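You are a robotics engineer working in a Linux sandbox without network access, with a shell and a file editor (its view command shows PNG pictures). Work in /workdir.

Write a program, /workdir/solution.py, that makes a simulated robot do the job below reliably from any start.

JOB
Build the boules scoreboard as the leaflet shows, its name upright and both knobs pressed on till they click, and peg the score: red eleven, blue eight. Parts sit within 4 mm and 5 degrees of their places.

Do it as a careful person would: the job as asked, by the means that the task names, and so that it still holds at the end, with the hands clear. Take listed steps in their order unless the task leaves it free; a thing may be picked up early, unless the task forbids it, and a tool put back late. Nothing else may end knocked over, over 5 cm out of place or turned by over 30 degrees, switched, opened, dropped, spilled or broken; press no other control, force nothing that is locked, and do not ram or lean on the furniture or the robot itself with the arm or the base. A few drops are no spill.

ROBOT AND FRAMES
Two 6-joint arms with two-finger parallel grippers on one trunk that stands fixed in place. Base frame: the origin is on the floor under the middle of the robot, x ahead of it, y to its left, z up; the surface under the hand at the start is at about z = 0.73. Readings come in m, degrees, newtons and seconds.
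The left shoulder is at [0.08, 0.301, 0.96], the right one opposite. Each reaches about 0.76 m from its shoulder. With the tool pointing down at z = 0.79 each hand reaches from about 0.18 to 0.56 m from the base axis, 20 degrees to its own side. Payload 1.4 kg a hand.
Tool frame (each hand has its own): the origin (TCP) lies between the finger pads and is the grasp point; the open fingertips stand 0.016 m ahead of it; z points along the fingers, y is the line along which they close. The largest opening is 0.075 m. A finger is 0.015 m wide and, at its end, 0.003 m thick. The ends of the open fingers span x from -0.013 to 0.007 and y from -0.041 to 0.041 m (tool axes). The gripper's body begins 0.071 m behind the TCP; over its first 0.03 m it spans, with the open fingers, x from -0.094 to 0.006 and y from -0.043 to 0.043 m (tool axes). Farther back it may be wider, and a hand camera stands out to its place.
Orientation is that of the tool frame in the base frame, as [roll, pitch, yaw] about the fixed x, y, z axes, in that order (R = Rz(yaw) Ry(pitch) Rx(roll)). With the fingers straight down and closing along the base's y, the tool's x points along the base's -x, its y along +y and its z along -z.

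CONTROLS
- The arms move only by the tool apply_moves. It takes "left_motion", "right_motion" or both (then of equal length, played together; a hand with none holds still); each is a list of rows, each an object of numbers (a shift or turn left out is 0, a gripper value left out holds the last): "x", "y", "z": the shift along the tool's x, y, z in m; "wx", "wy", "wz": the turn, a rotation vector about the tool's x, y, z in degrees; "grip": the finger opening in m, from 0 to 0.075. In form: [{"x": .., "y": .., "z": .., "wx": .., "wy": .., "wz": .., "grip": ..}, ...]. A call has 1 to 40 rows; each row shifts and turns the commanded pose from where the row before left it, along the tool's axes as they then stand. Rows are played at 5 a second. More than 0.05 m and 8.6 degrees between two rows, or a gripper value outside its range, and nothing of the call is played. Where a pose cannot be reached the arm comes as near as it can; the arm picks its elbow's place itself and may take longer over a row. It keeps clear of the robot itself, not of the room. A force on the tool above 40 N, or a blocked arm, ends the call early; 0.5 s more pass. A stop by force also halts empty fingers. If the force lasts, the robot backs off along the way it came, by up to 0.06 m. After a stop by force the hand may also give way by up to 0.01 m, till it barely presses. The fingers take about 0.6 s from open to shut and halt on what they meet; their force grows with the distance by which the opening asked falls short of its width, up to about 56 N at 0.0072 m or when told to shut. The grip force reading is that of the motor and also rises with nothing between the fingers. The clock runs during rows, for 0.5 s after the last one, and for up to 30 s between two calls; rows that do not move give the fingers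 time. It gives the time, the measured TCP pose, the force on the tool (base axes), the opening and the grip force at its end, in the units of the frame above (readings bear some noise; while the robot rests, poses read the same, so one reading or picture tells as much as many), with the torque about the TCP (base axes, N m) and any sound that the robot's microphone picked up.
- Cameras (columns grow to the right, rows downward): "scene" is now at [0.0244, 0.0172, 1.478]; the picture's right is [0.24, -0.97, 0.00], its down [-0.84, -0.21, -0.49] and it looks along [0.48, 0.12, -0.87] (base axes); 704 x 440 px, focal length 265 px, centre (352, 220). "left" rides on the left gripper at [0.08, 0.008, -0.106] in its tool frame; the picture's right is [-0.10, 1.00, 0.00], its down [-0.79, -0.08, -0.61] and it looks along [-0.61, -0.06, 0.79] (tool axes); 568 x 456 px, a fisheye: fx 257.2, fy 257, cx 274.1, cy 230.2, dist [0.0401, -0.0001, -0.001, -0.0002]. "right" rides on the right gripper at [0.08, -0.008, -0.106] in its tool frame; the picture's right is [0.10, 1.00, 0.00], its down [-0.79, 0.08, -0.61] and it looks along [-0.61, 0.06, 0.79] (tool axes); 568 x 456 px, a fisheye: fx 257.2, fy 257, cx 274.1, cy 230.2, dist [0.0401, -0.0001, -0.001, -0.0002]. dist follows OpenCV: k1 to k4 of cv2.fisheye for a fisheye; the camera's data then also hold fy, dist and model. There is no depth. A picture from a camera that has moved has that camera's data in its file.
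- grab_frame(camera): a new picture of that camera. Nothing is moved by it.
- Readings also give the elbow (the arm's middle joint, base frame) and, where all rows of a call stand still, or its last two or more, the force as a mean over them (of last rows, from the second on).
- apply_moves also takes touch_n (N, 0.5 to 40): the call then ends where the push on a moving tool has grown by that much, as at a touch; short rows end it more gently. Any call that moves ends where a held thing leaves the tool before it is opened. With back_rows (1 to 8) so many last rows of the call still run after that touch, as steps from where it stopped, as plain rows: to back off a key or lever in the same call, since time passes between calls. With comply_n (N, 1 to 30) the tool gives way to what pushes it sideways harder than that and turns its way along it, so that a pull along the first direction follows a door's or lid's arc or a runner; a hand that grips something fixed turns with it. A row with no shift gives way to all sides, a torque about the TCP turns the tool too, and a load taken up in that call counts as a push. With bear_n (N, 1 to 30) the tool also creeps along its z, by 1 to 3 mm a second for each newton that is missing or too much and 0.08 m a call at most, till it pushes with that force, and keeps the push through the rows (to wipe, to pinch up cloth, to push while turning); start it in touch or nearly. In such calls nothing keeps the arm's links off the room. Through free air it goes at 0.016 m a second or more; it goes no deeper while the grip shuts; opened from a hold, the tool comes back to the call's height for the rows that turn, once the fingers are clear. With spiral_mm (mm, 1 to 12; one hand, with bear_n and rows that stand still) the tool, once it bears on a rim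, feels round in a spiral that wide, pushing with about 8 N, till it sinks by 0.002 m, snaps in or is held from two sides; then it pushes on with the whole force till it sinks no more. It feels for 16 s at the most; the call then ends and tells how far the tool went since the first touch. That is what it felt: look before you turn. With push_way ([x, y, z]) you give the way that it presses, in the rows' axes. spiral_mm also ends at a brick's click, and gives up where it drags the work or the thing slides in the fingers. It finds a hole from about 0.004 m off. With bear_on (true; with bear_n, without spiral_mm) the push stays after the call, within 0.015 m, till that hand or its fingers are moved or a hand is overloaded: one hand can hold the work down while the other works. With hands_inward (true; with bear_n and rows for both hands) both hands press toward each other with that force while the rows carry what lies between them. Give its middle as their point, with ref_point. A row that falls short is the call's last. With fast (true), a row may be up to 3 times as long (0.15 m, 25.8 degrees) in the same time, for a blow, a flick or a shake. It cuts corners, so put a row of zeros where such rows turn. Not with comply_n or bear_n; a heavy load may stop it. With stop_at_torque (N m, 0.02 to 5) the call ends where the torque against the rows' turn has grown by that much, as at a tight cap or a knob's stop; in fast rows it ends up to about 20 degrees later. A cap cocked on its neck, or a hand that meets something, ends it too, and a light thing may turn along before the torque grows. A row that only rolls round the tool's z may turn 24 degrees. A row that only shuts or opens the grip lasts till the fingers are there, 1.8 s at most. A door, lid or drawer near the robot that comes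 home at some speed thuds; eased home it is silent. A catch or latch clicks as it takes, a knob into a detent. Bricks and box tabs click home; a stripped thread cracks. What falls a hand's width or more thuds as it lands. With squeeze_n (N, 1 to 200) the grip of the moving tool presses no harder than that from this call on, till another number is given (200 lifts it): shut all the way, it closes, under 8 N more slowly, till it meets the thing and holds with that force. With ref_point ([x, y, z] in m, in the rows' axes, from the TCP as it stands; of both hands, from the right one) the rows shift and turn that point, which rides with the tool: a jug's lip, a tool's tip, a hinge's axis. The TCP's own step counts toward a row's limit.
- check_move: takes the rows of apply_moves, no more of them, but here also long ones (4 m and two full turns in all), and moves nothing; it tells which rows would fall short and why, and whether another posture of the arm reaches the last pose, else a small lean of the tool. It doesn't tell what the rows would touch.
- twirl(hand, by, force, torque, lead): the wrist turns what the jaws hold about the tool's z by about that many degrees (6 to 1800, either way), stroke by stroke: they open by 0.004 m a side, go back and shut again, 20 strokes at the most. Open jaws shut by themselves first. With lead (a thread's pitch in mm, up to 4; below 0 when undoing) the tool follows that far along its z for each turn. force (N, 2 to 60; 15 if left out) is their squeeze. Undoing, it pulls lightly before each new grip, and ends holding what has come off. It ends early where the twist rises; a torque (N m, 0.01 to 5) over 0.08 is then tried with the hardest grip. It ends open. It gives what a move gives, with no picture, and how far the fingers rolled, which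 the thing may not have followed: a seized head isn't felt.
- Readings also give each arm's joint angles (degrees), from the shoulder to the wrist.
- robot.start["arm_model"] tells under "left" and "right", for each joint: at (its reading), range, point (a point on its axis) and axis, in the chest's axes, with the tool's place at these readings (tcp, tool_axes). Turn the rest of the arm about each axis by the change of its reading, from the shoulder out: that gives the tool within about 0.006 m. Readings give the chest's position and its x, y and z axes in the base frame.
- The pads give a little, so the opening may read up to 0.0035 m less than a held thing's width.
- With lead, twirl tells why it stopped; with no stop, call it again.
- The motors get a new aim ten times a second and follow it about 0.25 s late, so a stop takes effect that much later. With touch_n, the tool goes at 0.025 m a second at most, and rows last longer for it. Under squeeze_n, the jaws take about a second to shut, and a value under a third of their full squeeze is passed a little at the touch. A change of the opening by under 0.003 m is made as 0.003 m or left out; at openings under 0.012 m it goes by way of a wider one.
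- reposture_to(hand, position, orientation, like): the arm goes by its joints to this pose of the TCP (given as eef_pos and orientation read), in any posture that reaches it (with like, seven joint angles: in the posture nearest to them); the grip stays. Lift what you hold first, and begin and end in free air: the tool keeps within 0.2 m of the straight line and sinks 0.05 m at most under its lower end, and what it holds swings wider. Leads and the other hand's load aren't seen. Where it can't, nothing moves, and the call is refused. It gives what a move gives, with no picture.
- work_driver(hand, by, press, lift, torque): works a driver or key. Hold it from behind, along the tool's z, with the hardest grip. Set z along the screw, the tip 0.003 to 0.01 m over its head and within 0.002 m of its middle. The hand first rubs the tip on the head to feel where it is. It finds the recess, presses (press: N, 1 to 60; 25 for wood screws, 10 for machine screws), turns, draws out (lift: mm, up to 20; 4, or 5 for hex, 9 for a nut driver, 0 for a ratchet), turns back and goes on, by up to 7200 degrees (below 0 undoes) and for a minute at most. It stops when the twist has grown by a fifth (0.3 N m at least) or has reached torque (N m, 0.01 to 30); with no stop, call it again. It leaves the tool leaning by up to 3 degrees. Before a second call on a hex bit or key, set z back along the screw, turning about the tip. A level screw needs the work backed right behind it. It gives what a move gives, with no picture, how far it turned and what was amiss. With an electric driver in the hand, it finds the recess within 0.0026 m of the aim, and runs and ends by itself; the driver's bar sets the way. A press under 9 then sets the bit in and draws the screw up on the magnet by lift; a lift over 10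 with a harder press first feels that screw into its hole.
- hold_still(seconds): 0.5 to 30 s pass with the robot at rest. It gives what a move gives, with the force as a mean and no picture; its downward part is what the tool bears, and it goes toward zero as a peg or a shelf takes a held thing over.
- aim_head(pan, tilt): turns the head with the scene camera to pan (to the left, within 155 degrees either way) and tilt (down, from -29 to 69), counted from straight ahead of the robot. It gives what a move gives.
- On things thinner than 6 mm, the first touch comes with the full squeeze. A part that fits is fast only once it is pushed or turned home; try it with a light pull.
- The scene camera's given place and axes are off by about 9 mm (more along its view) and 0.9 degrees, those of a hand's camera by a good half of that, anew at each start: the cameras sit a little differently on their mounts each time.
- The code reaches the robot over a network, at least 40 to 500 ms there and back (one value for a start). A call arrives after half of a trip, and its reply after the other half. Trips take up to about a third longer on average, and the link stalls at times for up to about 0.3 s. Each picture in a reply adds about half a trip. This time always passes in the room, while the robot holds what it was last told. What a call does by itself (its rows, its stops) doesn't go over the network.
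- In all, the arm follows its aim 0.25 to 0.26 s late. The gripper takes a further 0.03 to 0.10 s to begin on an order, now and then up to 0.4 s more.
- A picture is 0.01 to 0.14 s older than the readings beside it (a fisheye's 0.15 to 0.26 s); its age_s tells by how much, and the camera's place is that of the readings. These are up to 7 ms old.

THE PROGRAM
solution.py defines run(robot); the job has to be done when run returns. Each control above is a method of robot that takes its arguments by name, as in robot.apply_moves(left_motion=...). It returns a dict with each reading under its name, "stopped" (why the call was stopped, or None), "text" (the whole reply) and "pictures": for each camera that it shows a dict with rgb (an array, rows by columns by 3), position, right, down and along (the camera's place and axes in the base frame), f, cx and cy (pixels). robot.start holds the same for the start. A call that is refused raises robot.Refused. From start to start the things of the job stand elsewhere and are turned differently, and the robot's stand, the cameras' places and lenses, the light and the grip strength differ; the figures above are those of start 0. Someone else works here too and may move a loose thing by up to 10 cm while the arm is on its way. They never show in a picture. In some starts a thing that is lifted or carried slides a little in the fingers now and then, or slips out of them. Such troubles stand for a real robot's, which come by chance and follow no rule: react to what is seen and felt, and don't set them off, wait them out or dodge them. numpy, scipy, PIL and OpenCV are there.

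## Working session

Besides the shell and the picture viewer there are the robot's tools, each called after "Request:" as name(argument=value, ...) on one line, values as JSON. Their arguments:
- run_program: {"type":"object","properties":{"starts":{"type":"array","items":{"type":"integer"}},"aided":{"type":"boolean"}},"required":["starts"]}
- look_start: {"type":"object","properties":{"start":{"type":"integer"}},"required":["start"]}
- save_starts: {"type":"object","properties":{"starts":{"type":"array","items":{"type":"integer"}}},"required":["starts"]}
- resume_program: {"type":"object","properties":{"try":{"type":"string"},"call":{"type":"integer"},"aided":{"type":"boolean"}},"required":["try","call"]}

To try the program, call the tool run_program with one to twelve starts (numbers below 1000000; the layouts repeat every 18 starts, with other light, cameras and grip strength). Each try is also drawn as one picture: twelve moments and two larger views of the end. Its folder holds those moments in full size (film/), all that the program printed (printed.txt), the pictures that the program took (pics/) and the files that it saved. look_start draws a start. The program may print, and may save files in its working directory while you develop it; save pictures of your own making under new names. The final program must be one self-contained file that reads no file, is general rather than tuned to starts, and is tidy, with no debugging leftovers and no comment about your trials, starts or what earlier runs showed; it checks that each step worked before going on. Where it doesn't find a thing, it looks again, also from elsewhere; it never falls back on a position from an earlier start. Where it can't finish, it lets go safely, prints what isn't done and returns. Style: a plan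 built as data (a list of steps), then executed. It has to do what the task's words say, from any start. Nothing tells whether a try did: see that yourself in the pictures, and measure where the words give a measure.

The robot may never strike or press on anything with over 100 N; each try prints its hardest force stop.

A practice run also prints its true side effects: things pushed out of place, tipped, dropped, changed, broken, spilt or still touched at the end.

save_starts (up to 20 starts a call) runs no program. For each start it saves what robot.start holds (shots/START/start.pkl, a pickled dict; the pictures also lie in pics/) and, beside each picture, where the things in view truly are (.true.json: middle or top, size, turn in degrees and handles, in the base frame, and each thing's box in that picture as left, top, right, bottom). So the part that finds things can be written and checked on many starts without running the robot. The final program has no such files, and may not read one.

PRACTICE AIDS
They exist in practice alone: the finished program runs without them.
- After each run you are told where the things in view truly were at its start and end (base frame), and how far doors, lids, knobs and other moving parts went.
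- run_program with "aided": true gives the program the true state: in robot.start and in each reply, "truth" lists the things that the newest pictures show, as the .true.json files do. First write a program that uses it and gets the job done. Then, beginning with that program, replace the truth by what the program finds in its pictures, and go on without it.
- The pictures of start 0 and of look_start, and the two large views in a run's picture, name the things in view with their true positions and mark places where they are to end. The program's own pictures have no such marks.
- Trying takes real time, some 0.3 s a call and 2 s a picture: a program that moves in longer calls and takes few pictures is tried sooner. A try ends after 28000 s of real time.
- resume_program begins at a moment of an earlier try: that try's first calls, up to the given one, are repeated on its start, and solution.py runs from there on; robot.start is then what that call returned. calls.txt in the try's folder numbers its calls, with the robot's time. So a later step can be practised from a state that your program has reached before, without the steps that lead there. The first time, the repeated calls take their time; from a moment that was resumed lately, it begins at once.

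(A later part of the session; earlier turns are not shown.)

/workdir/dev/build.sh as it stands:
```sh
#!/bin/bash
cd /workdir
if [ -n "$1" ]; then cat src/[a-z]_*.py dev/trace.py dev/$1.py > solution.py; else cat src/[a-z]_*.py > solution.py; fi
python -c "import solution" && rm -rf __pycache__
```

```bash
cd /workdir/dev; sed -n 120,200p w.py; cat u12.py; cat u13.py; ls ../runs | tail -12; df -h /workdir | tail -1; du -sh ../runs
```

```text
    w=job.world; r=w.robot; SS=STATES[run]; later=[j for j in SS if j>=r.n]
    if not later: return False
    k=min(later); _,job.cams,S=SS[k]; M=w.kalman.members; ev=list(S['events'])
    while True:
        while ev and ev[0][0]<=r.n:
            _,name,par,rel,cov=ev.pop(0); w.things[name].settle(None if par is None else M[par],rel,cov)
        if r.n>=k: break
        r.n+=1; rep=r.C[r.n][2]
        if 'left_eef_pos' in rep:
            for a in w.arms: a.read(rep)
    for m,d in zip(M,S['members']):
        if isinstance(m,Body): m.known=d[2]
    for a,(l,b,g) in zip(w.arms,S['loads']): a.load,a.burden,a.grip=(w.things[l] if l else None),b,g
    return True
def verbose():
    f=World._follow
    def g(s,v,b):
        n=len(b.fits); P=b.pose; c=v.camera.pose; f(s,v,b)
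        if len(b.fits)>n:
            t=b.fits[-1]; print('  %-11s q %.2f len %3.0f surprise %4.1f shift'%(b.name,t.quality,t.length,t.surprise),(P[:3,:3]@t.shift[:3]*1e3).round(1),np.degrees(P[:3,:3]@t.shift[3:]).round(1),'cam moved',((v.camera.pose-c)[:3,3]*1e3).round(1))
    World._follow=g
from w import *
run=sys.argv[1]; k=int(sys.argv[2]); name=sys.argv[3]
job=revive(run,k); verbose()
m=View.match
def mm(s,body,pose,S):
    f=m(s,body,pose,S)
    if body.name==name and f: print('     match sig',np.sqrt(np.diag(S))[:3].round(4)*1e3,'q %.2f len %.0f sur %.1f'%(f.quality,f.length,f.surprise),(f.shift[:3]*1e3).round(1),np.degrees(f.shift[3:]).round(1))
    return f
View.match=mm
job.look(*job.cams)
from w import *
np.set_printoptions(precision=0,suppress=True,linewidth=200)
for run in sys.argv[1:]:
    st,C,N=calls(run); SS=STATES[run]; prev={}
    print('==',run)
    for k in sorted(N):
        if N[k][0]!='look': continue
        _,cams,S=N[k]; s0=SS[k-len(cams)-1][2]
        for h,(l,b,g) in zip(HANDS,s0['loads']):
            if not l: prev.pop(h,None); continue
            hold=inv(S['things'][l][0])@S['tools'][h]; kind=KINDS[PARTS[l]]
            if h not in prev or prev[h][0] is not g and not np.allclose(prev[h][0],g): prev[h]=(g,g,0)
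            mid=np.r_[kind.shape.middle,1] if False else g[:,3]
            D=inv(hold)@prev[h][1]; d=untwist(D); tot=untwist(inv(hold)@g)
            if kind.twins is ROUND: rot=angle(inv(hold)[:3,2],inv(prev[h][1])[:3,2])
            else: rot=np.degrees(norm(d[3:]))
            if l!='jack' and (norm(d[:3])>0.0035 or rot>4.5) and l!='foot':
                print(k,l,h[0],'n',prev[h][2],'d',d[:3]*1e3,np.degrees(d[3:]),'total',tot[:3]*1e3,np.degrees(tot[3:]),'down',(-S['tools'][h][2,:3]*10))
            prev[h]=(g,hold,prev[h][2]+1)
015_start33
015_start35
016_start18
016_start19
016_start21
016_start22
016_start23
016_start25
016_start26
016_start29
016_start33
016_start35
/dev/vda        252G  4.5G   77G   6% /
2.7G	../runs
```

```bash
cd /workdir/dev; grep -n "look" ../runs/016_start29/trace.txt | grep "knob off" | head -20; time python u12.py 016_start29 $(grep "look" ../runs/016_start29/trace.txt | grep "knob off" | head -2 | tail -1 | awk '{print $1}') "first knob" | tail -40
```

```text
915: 601 1745 2705     look left,right foot 76 rpos 42/30 bpos 27 nbar 88/65 leaf 76/86 fkno 106/49 first knob off [-1.28 -3.05 32.27] rot [0.18 0.26 0.43]
919: 605 1752 2717     look left,right foot 77 rpos 46/32 bpos 28 nbar 87/65 leaf 77/86 fkno 92/64 first knob off [ 2.79 -2.92 19.55] rot [ 3.23 13.88  0.27]
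938: 617 1793 2810      look left,right foot 69 rpos 46/62 bpos 19 nbar 84/62 leaf 86/86 fkno 62/61 first knob off [2.82 3.28 1.78] rot [-1.29 -1.39 -1.53]
947: 623 1806 2835     look left,right foot 71 rpos 51/87 bpos 64 nbar 83/57 slat 82 leaf 80/81 fkno 68/71 first knob off [-2.68 -8.12 25.27] rot [ 0.03 -2.98  1.94]
953: 629 1821 2857     look left,right foot 64 rpos 59/88 bpos 71 nbar 87/65 slat 59/86 leaf 73!/86 fkno 66/55 first knob off [ 3.6  -1.61 15.2 ] rot [-0.95 -1.4  -0.27]
972: 641 1858 2929      look left,right foot 74 rpos 53/88 bpos 76 nbar 89/74 slat 86 leaf 84/90 fkno 65/67 first knob off [ 3.   -1.17 17.42] rot [-1.5  -6.04  0.19]
977: 645 1865 2946     look left,right foot 71/63 rpos 53/90 bpos 69 nbar 83/66 leaf 72/76 fkno 62/55 first knob off [ 2.75  0.41 19.58] rot [ 2.4   2.65 -0.18]
981: 649 1873 2967     look left,right foot 67/58 rpos 50/88 bpos 66 nbar 74/64 leaf 79/74 fkno 70/70 first knob off [ 0.21  0.06 20.09] rot [3.8  4.74 0.3 ]
987: 651 1876 2974  look left foot 71 rpos 53 nbar 76 leaf 73 fkno 60 first knob off [ 6.75 -2.29 10.56] rot [3.69 2.67 0.35]
995: 653 1880 2985  look left foot 72 rpos 62 nbar 84 leaf 71 fkno 62 first knob off [ 7.62 -2.47 10.69] rot [3.29 0.71 0.5 ]
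1003: 655 1884 2998  look left foot 68 rpos 58 nbar 84 leaf 71 fkno 59 first knob off [ 7.87 -2.55 10.73] rot [3.28 0.37 0.53]
1010: 659 1895 3025     look left,right foot 68 rpos 58/41 bpos 85 nbar 85/70 leaf 73/88 fkno 62/68 skno 100 first knob off [ 9.15 -2.6   2.29] rot [3.31 1.16 0.87]
1016: 661 1898 3034  look left foot 66 rpos 70 nbar 84 leaf 71 fkno 69 first knob off [ 7.32 -2.37  9.98] rot [ 2.43 -1.12  0.71]
1023: 665 1909 3061     look left,right foot 69/56 rpos 71/89 bpos 65 nbar 84/71 leaf 73/84 fkno 61/27 first knob off [ 8.59 -2.82 10.69] rot [ 2.72 -1.09  0.64]
1029: 671 1933 3107     look left,right foot 87/55 rpos 79/91 bpos 66/68 hold 84 nbar 77/68 leaf 72/83 jack 61 chal 78 fkno 76 skno 103 first knob off [-0.87  8.51 13.1 ] rot [-0.12  1.74 -0.12]
1046: 682 1970 3179      look left,right foot 87/53 rpos 83/90 bpos 74/65 hold 92 nbar 66/70 leaf 65/82 jack 61 chal 61 fkno 63/30 skno 101 first knob off [-0.59  1.63  5.02] rot [-2.55 -0.38 -0.3 ]
1055: 688 1986 3204     look left,right foot 84 rpos 76/42 bpos 78/85 hold 93 nbar 79/77 slat 82 leaf 71/82 jack 64 chal 71 fkno 98/50 skno 92/85 first knob off [ 2.   -0.59 27.53] rot [-7.62 -0.86  0.35]
1059: 692 1995 3218     look left,right foot 79 rpos 84/40 bpos 79/86 hold 82 nbar 77/79 slat 77/58 leaf 73/82 jack 60 chal 56 fkno 86/57 skno 88/88 first knob off [-0.16  0.   21.48] rot [-2.69 -1.22  0.31]
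1072: 700 2023 3277      look left,right foot 72 rpos 75/53 bpos 63/87 nbar 86/80 slat 70 leaf 62/81 jack 53 fkno 63/71 skno 93 first knob off [ 0.25 -4.18  7.24] rot [-6.9  -2.98  0.43]
1080: 706 2044 3330      look left,right foot 83/83 rpos 93/54 bpos 93/86 hold 82 nbar 83/79 slat 79/62 leaf 66/81 fkno 66/58 skno 81 first knob off [-0.28  0.09 -1.73] rot [ 9.45  2.16 -0.33]
  leaflet     q 0.88 len 391 surprise  6.0 shift [-0.9 -0.1  0.2] [-0. -0. -0.] cam moved [0.1 0.  0. ]
  name bar    q 0.88 len 302 surprise  1.0 shift [ 0.1 -0.2 -0.1] [ 0.   0.1 -0. ] cam moved [-0.1  0.1  0.1]
  foot        q 0.78 len 102 surprise  0.4 shift [ 0.1  0.1 -0. ] [ 0. -0. -0.] cam moved [-0.  -0.1  0.1]
  red post    q 0.47 len 159 surprise  0.8 shift [ 0.  -0.2 -0.1] [-0. -0.  0.] cam moved [0. 0. 0.]
  leaflet     q 0.86 len 412 surprise  1.5 shift [-0.2  0.4  0. ] [ 0.   0.1 -0.2] cam moved [ 0. -0.  0.]
  name bar    q 0.64 len 191 surprise  1.7 shift [ 0.2 -0.1  0.1] [ 0.1 -0.   0. ] cam moved [-0.2  0.1 -0. ]
  red post    q 0.52 len  47 surprise 11.1 shift [-0.4 -0.4  0. ] [ 1.3 -3.9 -3.3] cam moved [ 0.  0. -0.]
  blue post   q 0.17 len  99 surprise  0.6 shift [-0.1 -0.  -0. ] [-0. -0. -0.] cam moved [0. 0. 0.]
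     match sig [0.1 0.4 0.2] q 0.92 len 127 sur 0.4 [ 0. -0.  0.] [ 0.3  0.1 -0. ]
     match sig [0.2 0.5 0.3] q 0.45 len 62 sur 1.1 [-0.1 -0.3  0.1] [-0.8  0.   0. ]
     match sig [0.7 4.7 4. ] q 0.79 len 114 sur 1.3 [-0.  -0.3 -0.8] [-5.8  0.5  0. ]
     match sig [0.3 2.3 0.5] q 0.47 len 64 sur 1.5 [ 0.  -1.2  0.4] [ 1.  -0.3 -0. ]
     match sig [0.1 0.2 0.1] q 0.78 len 129 sur 1.4 [-0.   0.   0.1] [ 0.3  0.  -0. ]
     match sig [0.1 0.2 0.1] q 0.46 len 64 sur 0.4 [-0. -0.  0.] [ 0. -0. -0.]
     match sig [0.7 4.8 4. ] q 0.65 len 85 sur 9.6 [-0.1 -4.2 -0.5] [11.7 -0.  -0.1]
     match sig [0.7 1.6 0.4] q 0.42 len 164 sur 10.4 [-0.3  3.  -0.3] [ 1.8 -0.4  0. ]
     match sig [0.1 0.2 0.1] q 0.43 len 163 sur 0.4 [ 0.   0.1 -0. ] [ 0. -0. -0.]
     match sig [0.1 0.2 0.1] q 0.59 len 74 sur 5.3 [-0.1 -0.1  0. ] [ 0. -0.  0.]
     match sig [ 1.8 11.8 10. ] q 0.54 len 139 sur 21.0 [  2.5  36.7 -11.9] [-7.  -2.  -0.1]
     match sig [0.4 3.  0.9] q 0.29 len 83 sur 3.3 [ 0.2  3.7 -1. ] [ 3.6 -0.7 -0. ]
     match sig [0.1 0.2 0.1] q 0.55 len 139 sur 2.2 [ 0. -0.  0.] [-0.1  0.   0. ]
     match sig [0.1 0.2 0.1] q 0.19 len 84 sur 0.6 [ 0.   0.  -0.1] [-0.2  0.  -0. ]
     match sig [ 1.8 11.8 10. ] q 0.62 len 62 sur 14.7 [ -1.1 -19.6  30.9] [-1.2  3.   0. ]
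     match sig [1.5 3.2 0.4] q 0.35 len 142 sur 5.5 [-0.4 -0.6 -0.3] [ 1.3 -0.   0. ]
     match sig [0.1 0.2 0.1] q 0.33 len 142 sur 0.2 [-0.  0. -0.] [ 0.  0. -0.]
     match sig [0.1 0.2 0.1] q 0.56 len 70 sur 0.3 [-0.  0.  0.] [0.2 0.  0. ]
     match sig [0.1 0.4 0.2] q 0.92 len 127 sur 0.4 [ 0. -0.  0.] [ 0.3  0.1 -0. ]
     match sig [0.2 0.5 0.3] q 0.44 len 64 sur 1.2 [-0.1 -0.3  0.1] [-0.9  0.   0. ]
     match sig [0.1 0.2 0.1] q 0.91 len 127 sur 0.3 [ 0. -0.  0.] [ 0.1  0.  -0. ]
     match sig [0.1 0.2 0.1] q 0.45 len 62 sur 0.2 [-0.  -0.1  0. ] [-0.2  0.   0. ]
     match sig [0.1 0.4 0.2] q 0.92 len 127 sur 0.4 [ 0. -0.  0.] [ 0.3  0.1 -0. ]
     match sig [0.2 0.5 0.3] q 0.44 len 64 sur 1.1 [-0.1 -0.3  0.1] [-0.8  0.   0. ]
real	0m1.818s
user	0m1.644s
sys	0m0.166s
```

```bash
cd /workdir; rm -rf runs/00[2-9]_* runs/01[0-3]_*; dev/build.sh x1; rm -rf /tmp/src_017; cp -r src /tmp/src_017
```

```text
(no output)
```

Request:
run_program(starts=[36,38,39,40,41,42,43,45,47,48,50,51], aided=true)

```text
start 36: the program ran to its end; ended at 2527 s after 899 calls; force stops 0; side effects: none; picture: runs/017_start36/film.png
truly, at the start (base frame, m): scoreboard foot middle [0.452, 0.267, 0.745], turned 91.0 degrees; red score post middle [0.372, 0.524, 0.739], turned -99.0 degrees; score peg middle [0.278, 0.112, 0.737], turned -126.0 degrees; blue score post middle [0.426, 0.436, 0.739], turned -96.0 degrees; score peg middle [0.31, -0.054, 0.737], turned -114.0 degrees; slate middle [0.571, 0.006, 0.816], turned -54.0 degrees; chalk stick middle [0.622, -0.064, 0.766], turned -54.0 degrees; jack ball middle [0.654, -0.108, 0.767], turned -54.0 degrees; name bar middle [0.305, 0.24, 0.742], turned -72.0 degrees; ball knob middle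 [0.431, 0.071, 0.747], turned 139.0 degrees; ball knob middle [0.357, 0.089, 0.747], turned 139.0 degrees; scoreboard leaflet middle [0.672, 0.378, 0.863], turned -86.0 degrees
truly, at the end (base frame, m): scoreboard foot middle [0.428, 0.263, 0.745], turned -51.0 degrees; red score post middle [0.407, 0.325, 0.846], turned -52.0 degrees; score peg middle [0.472, 0.227, 0.856], turned -48.0 degrees; blue score post middle [0.484, 0.228, 0.846], turned -51.0 degrees; score peg middle [0.403, 0.313, 0.876], turned -55.0 degrees; slate middle [0.446, 0.276, 0.836], turned -51.0 degrees; chalk stick middle [0.423, 0.227, 0.767], turned -22.0 degrees; jack ball middle [0.392, 0.267, 0.771], turned -24.0 degrees; name bar middle [0.446, 0.278, 0.933], turned -52.0 degrees; ball knob middle [0.486, 0.226, 0.962], turned 157.0 degrees; ball knob middle [0.405, 0.328, 0.962], turned -121.0 degrees
make room for the board: no grip moves the name bar
press the left knob on till it clicks: stopped in row 11 (left hand): the held thing left the tool; the commanded pose is now the measured one
press the left knob on till it clicks: the first knob slipped out
press the left knob on till it clicks: missed the first knob
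press the left knob on till it clicks: the first knob isn't home
press the left knob on till it clicks: the first knob isn't where it was
press the left knob on till it clicks: out of reach
stand the chalk in its hole: the chalk isn't home
peg blue 8: the second peg isn't home
peg blue 8: no grip takes the second peg to its place
The board is built and the score is pegged.

start 38: the program ran to its end; ended at 1660 s after 584 calls; force stops 0; side effects: none; picture: runs/017_start38/film.png
truly, at the start (base frame, m): scoreboard foot middle [0.412, 0.149, 0.745], turned -94.0 degrees; red score post middle [0.504, 0.474, 0.739], turned -101.0 degrees; score peg middle [0.328, -0.08, 0.737], turned -84.0 degrees; blue score post middle [0.36, 0.351, 0.739], turned -110.0 degrees; score peg middle [0.393, -0.162, 0.737], turned -110.0 degrees; slate middle [0.489, -0.061, 0.816], turned -88.0 degrees; chalk stick middle [0.492, -0.148, 0.766], turned -88.0 degrees; jack ball middle [0.493, -0.202, 0.767], turned -88.0 degrees; name bar middle [0.282, 0.174, 0.742], turned 108.0 degrees; ball knob middle [0.532, 0.06, 0.747], turned -18.0 degrees; ball knob middle [0.421, -0.028, 0.747], turned -78.0 degrees; slate holder middle [0.491, -0.116, 0.743], turned -88.0 degrees; scoreboard leaflet middle [0.715, 0.088, 0.863], turned -94.0 degrees
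truly, at the end (base frame, m): scoreboard foot middle [0.407, 0.151, 0.745], turned -96.0 degrees; red score post middle [0.436, 0.21, 0.846], turned -96.0 degrees; score peg middle [0.412, 0.095, 0.855], turned -86.0 degrees; blue score post middle [0.422, 0.087, 0.846], turned -96.0 degrees; score peg middle [0.424, 0.204, 0.876], turned -96.0 degrees; slate middle [0.429, 0.149, 0.836], turned -97.0 degrees; chalk stick middle [0.379, 0.129, 0.767], turned -66.0 degrees; jack ball middle [0.384, 0.179, 0.771], turned -68.0 degrees; name bar middle [0.429, 0.149, 0.933], turned -96.0 degrees; ball knob middle [0.436, 0.213, 0.962], turned 35.0 degrees; ball knob middle [0.422, 0.084, 0.962], turned -40.0 degrees
press the left knob on till it clicks: the first knob isn't where it was
press the right knob on till it clicks: the second knob isn't where it was
The board is built and the score is pegged.

start 39: the program ran to its end; ended at 1714 s after 618 calls; force stops 0; side effects: none; picture: runs/017_start39/film.png
truly, at the start (base frame, m): scoreboard foot middle [0.574, 0.059, 0.745], turned 41.0 degrees; red score post middle [0.461, 0.385, 0.739], turned -86.0 degrees; score peg middle [0.516, -0.09, 0.737], turned -116.0 degrees; blue score post middle [0.523, 0.3, 0.739], turned -92.0 degrees; score peg middle [0.372, -0.087, 0.737], turned -54.0 degrees; slate middle [0.644, -0.141, 0.816], turned -60.0 degrees; chalk stick middle [0.687, -0.217, 0.766], turned -60.0 degrees; jack ball middle [0.713, -0.264, 0.767], turned -60.0 degrees; name bar middle [0.386, 0.153, 0.742], turned -113.0 degrees; ball knob middle [0.521, -0.309, 0.747], turned 171.0 degrees; ball knob middle [0.509, -0.202, 0.747], turned 39.0 degrees
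truly, at the end (base frame, m): scoreboard foot middle [0.48, -0.088, 0.745], turned -89.0 degrees; red score post middle [0.501, -0.025, 0.846], turned -89.0 degrees; score peg middle [0.49, -0.032, 0.877], turned -93.0 degrees; blue score post middle [0.504, -0.149, 0.846], turned -88.0 degrees; score peg middle [0.493, -0.143, 0.856], turned -85.0 degrees; slate middle [0.502, -0.087, 0.836], turned -88.0 degrees; chalk stick middle [0.454, -0.113, 0.767], turned -43.0 degrees; jack ball middle [0.453, -0.063, 0.771], turned -44.0 degrees; name bar middle [0.503, -0.087, 0.933], turned -88.0 degrees; ball knob middle [0.501, -0.022, 0.962], turned -132.0 degrees; ball knob middle [0.504, -0.152, 0.962], turned 69.0 degrees
The board is built and the score is pegged.

start 40: the program ran to its end; ended at 2277 s after 843 calls; force stops 0; side effects: none; picture: runs/017_start40/film.png
truly, at the start (base frame, m): scoreboard foot middle [0.422, 0.125, 0.745], turned -103.0 degrees; red score post middle [0.483, 0.415, 0.739], turned -116.0 degrees; score peg middle [0.354, -0.039, 0.737], turned -106.0 degrees; blue score post middle [0.438, 0.293, 0.739], turned -86.0 degrees; score peg middle [0.242, -0.122, 0.737], turned -69.0 degrees; slate middle [0.495, -0.077, 0.816], turned -87.0 degrees; chalk stick middle [0.5, -0.164, 0.766], turned -87.0 degrees; jack ball middle [0.503, -0.217, 0.767], turned -87.0 degrees; name bar middle [0.242, 0.002, 0.742], turned 49.0 degrees; ball knob middle [0.365, -0.235, 0.747], turned 69.0 degrees; ball knob middle [0.206, -0.192, 0.747], turned 73.0 degrees; slate holder middle [0.498, -0.132, 0.743], turned -87.0 degrees; scoreboard leaflet middle [0.671, 0.075, 0.863], turned -87.0 degrees
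truly, at the end (base frame, m): scoreboard foot middle [0.375, 0.136, 0.745], turned -149.0 degrees; red score post middle [0.439, 0.149, 0.846], turned -149.0 degrees; score peg middle [0.334, 0.098, 0.856], turned -149.0 degrees; blue score post middle [0.333, 0.085, 0.846], turned -149.0 degrees; score peg middle [0.427, 0.154, 0.876], turned -146.0 degrees; slate middle [0.386, 0.116, 0.836], turned -149.0 degrees; chalk stick middle [0.34, 0.145, 0.767], turned -119.0 degrees; jack ball middle [0.383, 0.171, 0.771], turned -90.0 degrees; name bar middle [0.386, 0.116, 0.933], turned 31.0 degrees; ball knob middle [0.441, 0.15, 0.962], turned 158.0 degrees; ball knob middle [0.33, 0.084, 0.962], turned 178.0 degrees
press the left knob on till it clicks: stopped in row 6 (left hand): the held thing left the tool; the commanded pose is now the measured one
press the left knob on till it clicks: the first knob slipped out
press the right knob on till it clicks: stopped in row 10 (left hand): the held thing left the tool; the commanded pose is now the measured one
press the right knob on till it clicks: the second knob slipped out
press the right knob on till it clicks: the second knob isn't where it was
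press the right knob on till it clicks: out of reach
peg red 11: the first peg isn't home
The board is built and the score is pegged.

start 41: the program ran to its end; ended at 1275 s after 509 calls; force stops 0; side effects: none; picture: runs/017_start41/film.png
truly, at the start (base frame, m): scoreboard foot middle [0.416, 0.458, 0.745], turned -42.0 degrees; red score post middle [0.125, 0.656, 0.739], turned -71.0 degrees; score peg middle [0.41, 0.17, 0.737], turned -16.0 degrees; blue score post middle [0.201, 0.553, 0.739], turned -54.0 degrees; score peg middle [0.418, 0.098, 0.737], turned -10.0 degrees; slate middle [0.559, 0.304, 0.816], turned -45.0 degrees; chalk stick middle [0.62, 0.242, 0.766], turned -45.0 degrees; jack ball middle [0.658, 0.204, 0.767], turned -45.0 degrees; name bar middle [0.348, 0.295, 0.742], turned -66.0 degrees; ball knob middle [0.456, 0.226, 0.747], turned 141.0 degrees; ball knob middle [0.656, 0.482, 0.747], turned -155.0 degrees; slate holder middle [0.598, 0.265, 0.743], turned -45.0 degrees; scoreboard leaflet middle [0.458, 0.701, 0.863], turned -46.0 degrees
truly, at the end (base frame, m): scoreboard foot middle [0.374, 0.418, 0.745], turned -2.0 degrees; red score post middle [0.313, 0.442, 0.846], turned -2.0 degrees; score peg middle [0.32, 0.431, 0.877], turned -2.0 degrees; blue score post middle [0.436, 0.438, 0.846], turned -2.0 degrees; score peg middle [0.429, 0.428, 0.856], turned -3.0 degrees; slate middle [0.373, 0.44, 0.836], turned -2.0 degrees; chalk stick middle [0.399, 0.392, 0.767], turned 13.0 degrees; jack ball middle [0.348, 0.393, 0.771], turned -169.0 degrees; name bar middle [0.375, 0.44, 0.933], turned -1.0 degrees; ball knob middle [0.439, 0.438, 0.962], turned 175.0 degrees;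 ball knob middle [0.31, 0.442, 0.962], turned 144.0 degrees; scoreboard leaflet middle [0.458, 0.701, 0.863], turned -46.0 degrees
The board is built and the score is pegged.

start 42: the program ran to its end; ended at 1124 s after 365 calls; force stops 0; side effects: none; picture: runs/017_start42/film.png
truly, at the start (base frame, m): scoreboard foot middle [0.419, 0.119, 0.745], turned 139.0 degrees; red score post middle [0.336, 0.374, 0.739], turned -98.0 degrees; score peg middle [0.25, -0.105, 0.737], turned -76.0 degrees; blue score post middle [0.379, 0.285, 0.739], turned -90.0 degrees; score peg middle [0.211, -0.156, 0.737], turned -127.0 degrees; slate middle [0.516, -0.145, 0.816], turned -107.0 degrees; chalk stick middle [0.49, -0.228, 0.766], turned -107.0 degrees; jack ball middle [0.474, -0.279, 0.767], turned -107.0 degrees; name bar middle [0.347, -0.158, 0.742], turned -65.0 degrees; ball knob middle [0.509, -0.352, 0.747], turned -132.0 degrees; ball knob middle [0.198, 0.162, 0.747], turned 0.0 degrees; scoreboard leaflet middle [0.672, 0.183, 0.863], turned -91.0 degrees; slate holder middle [0.5, -0.197, 0.743], turned -107.0 degrees
truly, at the end (base frame, m): scoreboard foot middle [0.42, 0.109, 0.745], turned -119.0 degrees; red score post middle [0.47, 0.152, 0.846], turned -119.0 degrees; score peg middle [0.25, -0.105, 0.737], turned -76.0 degrees; blue score post middle [0.409, 0.044, 0.846], turned -119.0 degrees; score peg middle [0.211, -0.156, 0.737], turned -127.0 degrees; slate middle [0.439, 0.099, 0.836], turned -119.0 degrees; chalk stick middle [0.49, -0.228, 0.766], turned -107.0 degrees; jack ball middle [0.474, -0.279, 0.767], turned -107.0 degrees; name bar middle [0.439, 0.098, 0.933], turned 60.0 degrees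; ball knob middle [0.471, 0.155, 0.962], turned -84.0 degrees; ball knob middle [0.196, 0.151, 0.747], turned -1.0 degrees
press the right knob on till it clicks: the second knob isn't where it was
press the right knob on till it clicks: stopped in row 9 (right hand): the held thing left the tool; the commanded pose is now the measured one
press the right knob on till it clicks: the second knob slipped out
press the right knob on till it clicks: out of reach
press the right knob on till it clicks: no grip takes the second knob to its place
press the right knob on till it clicks: no grip takes the second knob to its place
press the right knob on till it clicks: no grip takes the second knob to its place
press the right knob on till it clicks: no grip takes the second knob to its place
Not done: press the right knob on till it clicks; stand the chalk in its hole; lay the jack on its ring; peg red 11; peg blue 8; look the board over

start 43: the program ran to its end; ended at 1664 s after 635 calls; force stops 0; side effects: none; picture: runs/017_start43/film.png
truly, at the start (base frame, m): scoreboard foot middle [0.534, 0.159, 0.745], turned -64.0 degrees; red score post middle [0.455, 0.409, 0.739], turned -88.0 degrees; score peg middle [0.448, -0.032, 0.737], turned -99.0 degrees; blue score post middle [0.535, 0.328, 0.739], turned -86.0 degrees; score peg middle [0.439, -0.075, 0.737], turned -70.0 degrees; slate middle [0.672, -0.098, 0.816], turned -114.0 degrees; chalk stick middle [0.637, -0.177, 0.766], turned -114.0 degrees; jack ball middle [0.615, -0.227, 0.767], turned -114.0 degrees; name bar middle [0.368, 0.112, 0.742], turned -78.0 degrees; ball knob middle [0.432, -0.209, 0.747], turned -107.0 degrees; ball knob middle [0.481, -0.201,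 0.747], turned -7.0 degrees; slate holder middle [0.65, -0.148, 0.743], turned -114.0 degrees
truly, at the end (base frame, m): scoreboard foot middle [0.485, -0.022, 0.745], turned -100.0 degrees; red score post middle [0.517, 0.035, 0.846], turned -100.0 degrees; score peg middle [0.506, 0.03, 0.877], turned -104.0 degrees; blue score post middle [0.496, -0.087, 0.846], turned -100.0 degrees; score peg middle [0.486, -0.079, 0.855], turned -97.0 degrees; slate middle [0.507, -0.025, 0.836], turned -100.0 degrees; chalk stick middle [0.455, -0.042, 0.767], turned -84.0 degrees; jack ball middle [0.464, 0.007, 0.771], turned -114.0 degrees; name bar middle [0.507, -0.026, 0.933], turned -100.0 degrees; ball knob middle [0.518, 0.038, 0.962], turned -57.0 degrees; ball knob middle [0.495, -0.09, 0.962], turned 1.0 degrees
lay the foot ready: missed the foot
slide the slate between the posts: stopped in row 6 (right hand): the held thing left the tool; the commanded pose is now the measured one
slide the slate between the posts: the slate slipped out
The board is built and the score is pegged.

start 45: the program ran to its end; ended at 751 s after 289 calls; force stops 0; side effects: none; picture: runs/017_start45/film.png
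truly, at the start (base frame, m): scoreboard foot middle [0.382, 0.001, 0.745], turned -91.0 degrees; red score post middle [0.387, 0.334, 0.739], turned -95.0 degrees; score peg middle [0.261, -0.171, 0.737], turned -89.0 degrees; blue score post middle [0.334, 0.249, 0.739], turned -86.0 degrees; score peg middle [0.255, -0.212, 0.737], turned -88.0 degrees; slate middle [0.547, -0.216, 0.816], turned -119.0 degrees; chalk stick middle [0.505, -0.292, 0.766], turned -119.0 degrees; jack ball middle [0.479, -0.339, 0.767], turned -119.0 degrees; name bar middle [0.43, 0.18, 0.742], turned 174.0 degrees; ball knob middle [0.239, -0.119, 0.747], turned -152.0 degrees; ball knob middle [0.32, -0.188, 0.747], turned 132.0 degrees; slate holder middle [0.52, -0.264, 0.743], turned -119.0 degrees; scoreboard leaflet middle [0.667, 0.203, 0.863], turned -88.0 degrees
truly, at the end (base frame, m): scoreboard foot middle [0.438, 0.0, 0.745], turned -100.0 degrees; red score post middle [0.47, 0.057, 0.846], turned -100.0 degrees; score peg middle [0.261, -0.171, 0.737], turned -89.0 degrees; blue score post middle [0.449, -0.065, 0.846], turned -100.0 degrees; score peg middle [0.255, -0.212, 0.737], turned -88.0 degrees; slate middle [0.459, -0.005, 0.836], turned -100.0 degrees; chalk stick middle [0.504, -0.291, 0.766], turned -119.0 degrees; jack ball middle [0.478, -0.339, 0.767], turned -119.0 degrees; name bar middle [0.46, -0.004, 0.933], turned 80.0 degrees; ball knob middle [0.471, 0.06, 0.962], turned -103.0 degrees; ball knob middle [0.456, -0.14, 0.744], turned 165.0 degrees
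press the right knob on till it clicks: stopped in row 9 (right hand): the held thing left the tool; the commanded pose is now the measured one
press the right knob on till it clicks: the second knob slipped out
press the right knob on till it clicks: no grip takes the second knob to its place
press the right knob on till it clicks: no grip takes the second knob to its place
press the right knob on till it clicks: no grip takes the second knob to its place
press the right knob on till it clicks: no grip takes the second knob to its place
press the right knob on till it clicks: no grip takes the second knob to its place
press the right knob on till it clicks: no grip takes the second knob to its place
Not done: press the right knob on till it clicks; stand the chalk in its hole; lay the jack on its ring; peg red 11; peg blue 8; look the board over

start 47: the program ran to its end; ended at 1908 s after 667 calls; force stops 0; side effects: none; picture: runs/017_start47/film.png
truly, at the start (base frame, m): scoreboard foot middle [0.537, 0.209, 0.745], turned -111.0 degrees; red score post middle [0.44, 0.488, 0.739], turned -99.0 degrees; score peg middle [0.357, 0.066, 0.737], turned -121.0 degrees; blue score post middle [0.444, 0.389, 0.739], turned -84.0 degrees; score peg middle [0.387, -0.111, 0.737], turned -61.0 degrees; slate middle [0.557, -0.043, 0.816], turned -101.0 degrees; chalk stick middle [0.539, -0.128, 0.766], turned -101.0 degrees; jack ball middle [0.528, -0.181, 0.767], turned -101.0 degrees; name bar middle [0.408, 0.067, 0.742], turned 91.0 degrees; ball knob middle [0.691, 0.012, 0.747], turned -165.0 degrees; ball knob middle [0.386, 0.216, 0.747], turned 154.0 degrees; slate holder middle [0.546, -0.097, 0.743], turned -101.0 degrees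; scoreboard leaflet middle [0.778, 0.291, 0.863], turned -92.0 degrees
truly, at the end (base frame, m): scoreboard foot middle [0.413, -0.023, 0.745], turned -91.0 degrees; red score post middle [0.436, 0.038, 0.846], turned -91.0 degrees; score peg middle [0.426, 0.032, 0.877], turned -94.0 degrees; blue score post middle [0.433, -0.085, 0.846], turned -91.0 degrees; score peg middle [0.423, -0.078, 0.856], turned -86.0 degrees; slate middle [0.435, -0.024, 0.836], turned -91.0 degrees; chalk stick middle [0.387, -0.048, 0.767], turned -91.0 degrees; jack ball middle [0.387, 0.002, 0.771], turned -26.0 degrees; name bar middle [0.435, -0.023, 0.933], turned 89.0 degrees; ball knob middle [0.433, -0.088, 0.962], turned -115.0 degrees; ball knob middle [0.436, 0.041, 0.962], turned 136.0 degrees
stand the red post on the left: the board has moved
put the name bar on, upright: stopped in row 14 (left hand): the held thing left the tool; the commanded pose is now the measured one
put the name bar on, upright: the name bar slipped out
The board is built and the score is pegged.

start 48: the program ran to its end; ended at 1487 s after 553 calls; force stops 0; side effects: none; picture: runs/017_start48/film.png
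truly, at the start (base frame, m): scoreboard foot middle [0.426, 0.209, 0.745], turned -70.0 degrees; red score post middle [0.367, 0.489, 0.739], turned -79.0 degrees; score peg middle [0.268, 0.044, 0.737], turned -104.0 degrees; blue score post middle [0.4, 0.384, 0.739], turned -91.0 degrees; score peg middle [0.336, -0.093, 0.737], turned -64.0 degrees; slate middle [0.52, -0.077, 0.816], turned -83.0 degrees; chalk stick middle [0.53, -0.163, 0.766], turned -83.0 degrees; jack ball middle [0.537, -0.217, 0.767], turned -83.0 degrees; name bar middle [0.264, 0.173, 0.742], turned 89.0 degrees; ball knob middle [0.393, -0.029, 0.747], turned 151.0 degrees; ball knob middle [0.399, -0.126, 0.747], turned 101.0 degrees; slate holder middle [0.526, -0.131, 0.743], turned -83.0 degrees
truly, at the end (base frame, m): scoreboard foot middle [0.462, 0.123, 0.745], turned -41.0 degrees; red score post middle [0.429, 0.18, 0.846], turned -41.0 degrees; score peg middle [0.512, 0.096, 0.855], turned -37.0 degrees; blue score post middle [0.524, 0.1, 0.846], turned -41.0 degrees; score peg middle [0.428, 0.168, 0.877], turned -46.0 degrees; slate middle [0.477, 0.14, 0.836], turned -40.0 degrees; chalk stick middle [0.465, 0.086, 0.767], turned -56.0 degrees; jack ball middle [0.426, 0.12, 0.771], turned -12.0 degrees; name bar middle [0.476, 0.14, 0.933], turned 140.0 degrees; ball knob middle [0.526, 0.098, 0.962], turned -157.0 degrees; ball knob middle [0.427, 0.182, 0.962], turned 121.0 degrees
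peg blue 8: the second peg isn't home
The board is built and the score is pegged.

start 50: the program ran to its end; ended at 2004 s after 704 calls; force stops 0; side effects: none; picture: runs/017_start50/film.png
truly, at the start (base frame, m): scoreboard foot middle [0.609, 0.259, 0.745], turned -72.0 degrees; red score post middle [0.491, 0.568, 0.739], turned -74.0 degrees; score peg middle [0.405, 0.008, 0.737], turned -118.0 degrees; blue score post middle [0.481, 0.448, 0.739], turned -86.0 degrees; score peg middle [0.386, -0.075, 0.737], turned -70.0 degrees; slate middle [0.497, 0.005, 0.816], turned -87.0 degrees; chalk stick middle [0.501, -0.082, 0.766], turned -87.0 degrees; jack ball middle [0.504, -0.135, 0.767], turned -87.0 degrees; name bar middle [0.414, 0.167, 0.742], turned -94.0 degrees; ball knob middle [0.36, 0.22, 0.747], turned 156.0 degrees; ball knob middle [0.489, 0.261, 0.747], turned -169.0 degrees; slate holder middle [0.5, -0.05, 0.743], turned -87.0 degrees
truly, at the end (base frame, m): scoreboard foot middle [0.46, 0.366, 0.745], turned -1.0 degrees; red score post middle [0.398, 0.389, 0.846], turned -1.0 degrees; score peg middle [0.404, 0.377, 0.876], turned -5.0 degrees; blue score post middle [0.522, 0.386, 0.846], turned -1.0 degrees; score peg middle [0.515, 0.376, 0.856], turned -2.0 degrees; slate middle [0.46, 0.388, 0.836], turned -1.0 degrees; chalk stick middle [0.484, 0.339, 0.767], turned 13.0 degrees; jack ball middle [0.434, 0.34, 0.771], turned -32.0 degrees; name bar middle [0.461, 0.388, 0.933], turned -2.0 degrees; ball knob middle [0.525, 0.386, 0.962], turned 179.0 degrees; ball knob middle [0.395, 0.389, 0.962], turned -149.0 degrees
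The board is built and the score is pegged.

start 51: the program ran to its end; ended at 1622 s after 598 calls; force stops 0; side effects: none; picture: runs/017_start51/film.png
truly, at the start (base frame, m): scoreboard foot middle [0.453, 0.135, 0.745], turned -95.0 degrees; red score post middle [0.439, 0.42, 0.739], turned -64.0 degrees; score peg middle [0.354, -0.128, 0.737], turned -80.0 degrees; blue score post middle [0.391, 0.292, 0.739], turned -90.0 degrees; score peg middle [0.255, -0.092, 0.737], turned -61.0 degrees; slate middle [0.493, -0.148, 0.816], turned -99.0 degrees; chalk stick middle [0.479, -0.234, 0.766], turned -99.0 degrees; jack ball middle [0.471, -0.287, 0.767], turned -99.0 degrees; name bar middle [0.29, 0.079, 0.742], turned 134.0 degrees; ball knob middle [0.474, -0.01, 0.747], turned 4.0 degrees; ball knob middle [0.405, -0.086, 0.747], turned 15.0 degrees; slate holder middle [0.485, -0.202, 0.743], turned -99.0 degrees
truly, at the end (base frame, m): scoreboard foot middle [0.452, 0.168, 0.745], turned -148.0 degrees; red score post middle [0.517, 0.182, 0.846], turned -148.0 degrees; score peg middle [0.411, 0.13, 0.855], turned -143.0 degrees; blue score post middle [0.411, 0.117, 0.846], turned -148.0 degrees; score peg middle [0.505, 0.188, 0.876], turned -146.0 degrees; slate middle [0.465, 0.15, 0.836], turned -147.0 degrees; chalk stick middle [0.417, 0.177, 0.767], turned -73.0 degrees; jack ball middle [0.459, 0.204, 0.771], turned 1.0 degrees; name bar middle [0.464, 0.15, 0.933], turned -147.0 degrees; ball knob middle [0.409, 0.115, 0.962], turned 6.0 degrees; ball knob middle [0.519, 0.184, 0.962], turned 44.0 degrees
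The board is built and the score is pegged.
```

```bash
cd /workdir; for s in 36 40 42 45 43 47; do echo "== $s"; grep -n -B7 "held thing left the tool" runs/017_start$s/trace.txt | grep -v "^--" | grep -v "! " | cut -c1-190 | sed 's/ [a-z]\{4\} [0-9/!]\+//g'; done
```

```text
== 36
214- 247  657 1188     look left
215- 248  662 1190     settle 1 miss [-1.  -0.5 -0.5] deg 0.23 trim [-0.4 -0.1 -0.2  0.3 -0.2 -0.1]
216- 249  664 1191     glide miss [ 0.5 -0.2  0.9] deg 0.3 
217- 250  665 1192     fingers 0.0 -> 28.3 force 58
218- 251  667 1195     glide miss [-1.7  1.7 -1.1] deg 0.3 
219- 253  668 1198     look left 
220- 253  668 1198    insert first knob short 0 strength 39
221: 254  673 1203      REPLY stopped in row 11 (left hand): the held thing left the tool; the commanded pose is now the measured one ['stopped in row 11 (left hand): the held thing left the
== 40
228- 268  668 1198     glide miss [ 0.3 -1.7  3.1] deg 0.3 
229- 269  668 1199     glide miss [ 1.4 -1.3  2.5] deg 0.4 
230- 270  670 1199     glide miss [-0.9  1.9 -2.9] deg 0.5 
231- 271  671 1201     fingers 0.0 -> 27.4 force 59
232- 272  673 1203     glide miss [-0.4  0.5 -3.3] deg 0.1 
233- 274  674 1206     look left 
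234- 274  674 1207    insert first knob short 0 strength 33
235: 275  677 1210      REPLY stopped in row 6 (left hand): the held thing left the tool; the commanded pose is now the measured one ['stopped in row 6 (left hand): the held thing left the t
291- 337  830 1367     settle 1 miss [ 1.  -0.8  1. ] deg 0.16 trim [ 0.2 -0.5  0.4 -0.3 -0.2  0.5]
292- 338  831 1368     glide miss [0.5 0.4 1.1] deg 0.2 
293- 339  832 1368     glide miss [ 1.2  0.2 -0.1] deg 0.2 
294- 340  833 1369     fingers 0.0 -> 27.8 force 59
295- 341  835 1371     glide miss [-0.6  0.1 -0.5] deg 0.4 
296- 343  836 1373     look left 
297- 343  836 1374    insert second knob short 0 strength 29
298: 344  840 1378      REPLY stopped in row 10 (left hand): the held thing left the tool; the commanded pose is now the measured one ['stopped in row 10 (left hand): the held thing left the
== 42
273- 316  924 1431     glide miss [-1.8 -0.6 -0.7] deg 0.5 
274- 317  926 1432     glide miss [-0.3  1.6 -0.2] deg 0.2 
275- 318  926 1432     glide miss [-1.4 -0.8 -0.2] deg 0.5 
276- 319  928 1433     fingers 0.0 -> 28.6 force 57
277- 320  930 1435     glide miss [ 0.2 -1.  -3. ] deg 0.5 
278- 322  931 1438     look right 
279- 322  931 1442    put right 
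280: 323  940 1450      REPLY stopped in row 9 (right hand): the held thing left the tool; the commanded pose is now the measured one ['stopped in row 9 (right hand): the held thing left the
== 45
220- 272  685 1211     glide miss [2.2 0.9 0.4] deg 0.3 
221- 273  686 1211     glide miss [1.8 1.1 0.1] deg 0.2 
222- 274  687 1212     glide miss [-0.5  0.1  0.4] deg 0.1 
223- 275  688 1213     fingers 0.0 -> 27.3 force 50
224- 276  690 1215     glide miss [ 0.2 -0.6 -0.1] deg 0.3 
225- 278  691 1218     look right 
226- 278  691 1218    insert second knob short 0 strength 35
227: 279  695 1222      REPLY stopped in row 9 (right hand): the held thing left the tool; the commanded pose is now the measured one ['stopped in row 9 (right hand): the held thing left the
== 43
210- 238  626 1062     look right
211- 239  631 1065     settle 1 miss [-0.4  2.3  0.5] deg 0.34 trim [-0.1 -0.2  0.5 -0.4  0.  -0.1]
212- 241  632 1067     look right
213- 244  645 1075     settle 3 miss [-0.8 -0.1 -2.5] deg 0.40 trim [-0.2 -0.2 -0.1  0.  -0.3 -0.1]
214- 245  647 1077     glide miss [1.  1.  4.2] deg 0.6 
215- 246  648 1077     glide miss [-0.7  0.4 -0.4] deg 0.2 
216- 247  649 1079     fingers 0.0 -> 5.6 force 56
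217: 248  651 1082       REPLY stopped in row 6 (right hand): the held thing left the tool; the commanded pose is now the measured one ['stopped in row 6 (right hand): the held thing left th
== 47
273- 333  936 1440     glide miss [1.3 1.5 1.1] deg 0.5 
274- 334  937 1441     glide miss [-0.2 -1.  -1.3] deg 0.1 
275- 335  938 1441     glide miss [-1.4 -0.4 -1. ] deg 0.1 
276- 336  939 1442     fingers 0.0 -> 23.5 force 56
277- 337  941 1444     glide miss [-1.8 -1.5 -4.1] deg 0.5 
278- 339  943 1447     look left 
279- 339  943 1447    insert name bar short 0 strength 31
280: 340  948 1451      REPLY stopped in row 14 (left hand): the held thing left the tool; the commanded pose is now the measured one ['heard: thud', 'stopped in row 14 (left hand): the held
```

```bash
cd /workdir; for s in 36 38 39 40 41 42 43 45 47 48 50 51; do echo "== $s: $(grep -E 'take |fingers 0.0|left the tool; .*REPLY|REPLY stopped' runs/017_start$s/trace.txt | grep -v '! ' | awk '/take/{n=$5" "$6; g=$0; sub(/.*grip/,"",g)} /fingers/{ if (n ~ /knob/) printf "%s %s %s %sN |", n, g, $7, $9} /REPLY/{printf " SLIP(%s) ", n}')"; done; grep -h "heard" runs/017_start*/trace.txt | grep -v snap | cut -c1-120
```

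```text
== 36: first knob  [ 0. -1. 21.] z[ 0.    0.17 -0.98] 28.3 58N | SLIP(first knob) first knob  [ 0.  1. 21.] z[ 0.    0.17 -0.98] 34.5 56N |first knob  [ 0. -4. 24.] z[ 0.    0.64 -0.77] 28.1 56N |first knob  [ 0. -6. 23.] z[ 0.    0.79 -0.62] 26.0 56N |first knob  [ 0. -2. 20.] z[ 0.    0.72 -0.69] 28.3 57N |first knob  [ 0.  1. 21.] z[ 0.    0.17 -0.98] 27.1 56N |second knob  [ 0. -2. 26.] z[ 0.    0.34 -0.94] 27.6 56N |
== 38: first knob  [ 0. -2. 26.] z[ 0.    0.34 -0.94] 27.3 57N |second knob  [ 0. -2. 20.] z[ 0.    0.5  -0.87] 28.9 57N |
== 39: second knob  [ 0.  1. 21.] z[ 0.  0. -1.] 27.0 59N |first knob  [ 0. -3. 25.] z[ 0.    0.5  -0.87] 28.1 59N |second knob  [ 0. -2. 21.] z[ 0.    0.34 -0.94] 27.3 59N |
== 40: first knob  [ 0. -4. 24.] z[ 0.    0.64 -0.77] 27.4 59N | SLIP(first knob) first knob  [ 0. -5. 24.] z[ 0.    0.72 -0.69] 27.0 59N |second knob  [ 0. -5. 24.] z[ 0.    0.72 -0.69] 27.8 59N | SLIP(second knob) second knob  [ 0. -2. 20.] z[ 0.    0.72 -0.69] 27.8 59N |second knob  [ 0. -6. 22.] z[ 0.    0.87 -0.5 ] 27.0 59N |
== 41: first knob  [ 0. -4. 24.] z[ 0.    0.64 -0.77] 27.2 55N |second knob  [ 0. -2. 26.] z[ 0.    0.34 -0.94] 27.8 55N |
== 42: first knob  [ 0.  1. 21.] z[ 0.  0. -1.] 27.3 57N |first knob  [ 0. -2. 26.] z[ 0.    0.34 -0.94] 28.9 57N |second knob  [ 0. -0. 21.] z[ 0.    0.5  -0.87] 28.6 57N | SLIP(second knob) 
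== 43:  SLIP(slate right) first knob  [ 0. -4. 24.] z[ 0.    0.64 -0.77] 28.5 55N |second knob  [ 0. -2. 21.] z[ 0.    0.34 -0.94] 27.8 56N |
== 45: first knob  [ 0. -4. 24.] z[ 0.    0.64 -0.77] 27.3 50N |second knob  [ 0. -2. 26.] z[ 0.    0.34 -0.94] 27.3 50N | SLIP(second knob) 
== 47:  SLIP(name bar) first knob  [ 0. -2. 26.] z[ 0.    0.34 -0.94] 28.0 57N |second knob  [ 0. -6. 23.] z[ 0.    0.79 -0.62] 28.0 55N |
== 48: first knob  [ 0. -2. 26.] z[ 0.    0.34 -0.94] 28.8 55N |second knob  [ 0. -3. 25.] z[ 0.    0.5  -0.87] 27.2 55N |
== 50: first knob  [ 0.  1. 21.] z[ 0.  0. -1.] 27.3 56N |first knob  [ 0. -2. 26.] z[ 0.    0.34 -0.94] 27.2 57N |second knob  [ 0. -2. 21.] z[ 0.    0.34 -0.94] 27.8 56N |
== 51: first knob  [ 0. -2. 21.] z[ 0.    0.34 -0.94] 28.1 61N |second knob  [ 0. -2. 26.] z[ 0.    0.34 -0.94] 28.8 60N |
 341  924 1485       REPLY None ['heard: thud']
 340  948 1451      REPLY stopped in row 14 (left hand): the held thing left the tool; the commanded pose is now the mea
```

```bash
cd /workdir; cat dev/tr; dev/tr 017_start45 262 290; dev/tr 017_start42 300 366
```

```text
#!/bin/bash
# tr run from to ; L=1 keeps the fit lists
awk -v a=${2:-0} -v b=${3:-99999} '($1+0>=a && $1+0<=b)' /workdir/runs/$1/trace.txt | grep -v 'joints allow' | grep -v 'REPLY None ..stops so far' | sed -E 's/^ *([0-9]+) +[0-9]+ +[0-9]+ +/\1 /; s/\[ +/[/g; s/([0-9.]) +/\1 /g; s/ +\]/]/g; s/-0\. /0 /g; s/\. / /g; s/\.\]/]/g; s/glide miss/gl/; s/settle ([0-9]) miss/se\1/' | if [ -z "$L" ]; then sed -E '/ look /s/ [a-z]{4} [0-9!/]+//g; s/ trim .*//'; else cat; fi | cut -c1-${W:-200}
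263 fingers 46.0 -> 45.6 force 0
266 look right
267 se1 [1.4 -0.7 -1.2] deg 0.13
269 look right
270 se1 [0.4 1.5 -0.7] deg 0.23
271 gl [0 0.4 -1.3] deg 0.2 
272 gl [2.2 0.9 0.4] deg 0.3 
273 gl [1.8 1.1 0.1] deg 0.2 
274 gl [-0.5 0.1 0.4] deg 0.1 
275 fingers 0.0 -> 27.3 force 50
276 gl [0.2 -0.6 -0.1] deg 0.3 
278 look right 
278 insert second knob short 0 strength 35
279 REPLY stopped in row 9 (right hand): the held thing left the tool; the commanded pose is now the measured one ['stopped in row 9 (right hand): the held thing left the tool; the commanded pose is n
279 ! play Trouble('stopped in row 9 (right hand): the held thing left the tool; the commanded pose is now the measured one')
279 ! insert Trouble('stopped in row 9 (right hand): the held thing left the tool; the commanded pose is now the measured one')
279 ! bring Trouble('stopped in row 9 (right hand): the held thing left the tool; the commanded pose is now the measured one')
279 ! place Trouble('stopped in row 9 (right hand): the held thing left the tool; the commanded pose is now the measured one')
279 lose second knob
279 find
279 observe left  
281 observe right  
286 look left,right,scene
286 search second knob True [441.11 -127.09]
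286 place second knob
286 bring second knob
286 ! bring NoGrip('no grip takes the second knob to its place')
286 ! place NoGrip('no grip takes the second knob to its place')
286 place second knob
286 bring second knob
286 ! bring NoGrip('no grip takes the second knob to its place')
286 ! place NoGrip('no grip takes the second knob to its place')
286 place second knob
286 bring second knob
286 ! bring NoGrip('no grip takes the second knob to its place')
286 ! place NoGrip('no grip takes the second knob to its place')
286 place second knob
286 bring second knob
286 ! bring NoGrip('no grip takes the second knob to its place')
286 ! place NoGrip('no grip takes the second knob to its place')
286 place second knob
286 bring second knob
286 ! bring NoGrip('no grip takes the second knob to its place')
286 ! place NoGrip('no grip takes the second knob to its place')
286 place second knob
286 bring second knob
286 ! bring NoGrip('no grip takes the second knob to its place')
286 ! place NoGrip('no grip takes the second knob to its place')
286 stand_down
304 look left,right,scene
304 search second knob True [192.25 156.39]
304 place second knob
304 bring second knob
304 take second knob right grip [0 0 21] z[0 0.5 -0.87]
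306 fingers 46.0 -> 46.3 force 0
310 search second knob False 
310 look right
311 se1 [3 1.1 -1.3] deg 0.21
313 search second knob False 
313 look right
314 se1 [0.4 0.8 1.1] deg 0.21
315 gl [0 -0.6 -2.5] deg 0.2 
316 gl [-1.8 -0.6 -0.7] deg 0.5 
317 gl [-0.3 1.6 -0.2] deg 0.2 
318 gl [-1.4 -0.8 -0.2] deg 0.5 
319 fingers 0.0 -> 28.6 force 57
320 gl [0.2 -1 -3] deg 0.5 
322 look right 
322 put right 
323 REPLY stopped in row 9 (right hand): the held thing left the tool; the commanded pose is now the measured one ['stopped in row 9 (right hand): the held thing left the tool; the commanded pose is n
323 ! play Trouble('stopped in row 9 (right hand): the held thing left the tool; the commanded pose is now the measured one')
323 ! put Trouble('stopped in row 9 (right hand): the held thing left the tool; the commanded pose is now the measured one')
323 ! bring Trouble('stopped in row 9 (right hand): the held thing left the tool; the commanded pose is now the measured one')
323 ! place Trouble('stopped in row 9 (right hand): the held thing left the tool; the commanded pose is now the measured one')
323 lose second knob
323 find
323 observe left  
325 observe right  
330 look left,right,scene
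330 search second knob True [190.94 147.48]
330 place second knob
330 bring second knob
330 take second knob right grip [0 -4 24] z[0 0.64 -0.77]
333 fingers 46.0 -> 46.0 force 0
337 look right
338 se1 [1 1.9 -0.1] deg 0.38
340 look right
343 se3 [-1.2 0.2 0.3] deg 0.20
344 gl [5.4 -0.7 4.1] deg 0.9 
345 gl [4.8 -1.3 3.9] deg 0.8 
346 REPLY None ["right hand out of reach, approached as far as the arm can: row 2 (row 2: the arm would meet the robot's body; short by 0.003 m and 0.0 degrees)"]
346 ! play Trouble('out of reach')
346 ! glide Trouble('out of reach')
346 ! take Trouble('out of reach')
346 ! bring Trouble('out of reach')
346 ! place Trouble('out of reach')
346 place second knob
346 bring second knob
346 take second knob left grip [0 -1 21] z[0 0.64 -0.77]
349 fingers 46.0 -> 44.9 force 0
352 look left
353 se1 [2 -1.5 0.9] deg 0.72
355 search second knob True [193.23 151.33]
355 look left
355 take second knob right grip [0 -7 19] z[0 1 0]
357 fingers 46.0 -> 46.0 force 0
361 search second knob True [189.2 139.31]
361 look right
361 ! bring NoGrip('no grip takes the second knob to its place')
361 ! place NoGrip('no grip takes the second knob to its place')
361 place second knob
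361 bring second knob
361 ! bring NoGrip('no grip takes the second knob to its place')
361 ! place NoGrip('no grip takes the second knob to its place')
361 place second knob
361 bring second knob
361 ! bring NoGrip('no grip takes the second knob to its place')
361 ! place NoGrip('no grip takes the second knob to its place')
361 place second knob
361 bring second knob
361 ! bring NoGrip('no grip takes the second knob to its place')
361 ! place NoGrip('no grip takes the second knob to its place')
361 stand_down
```

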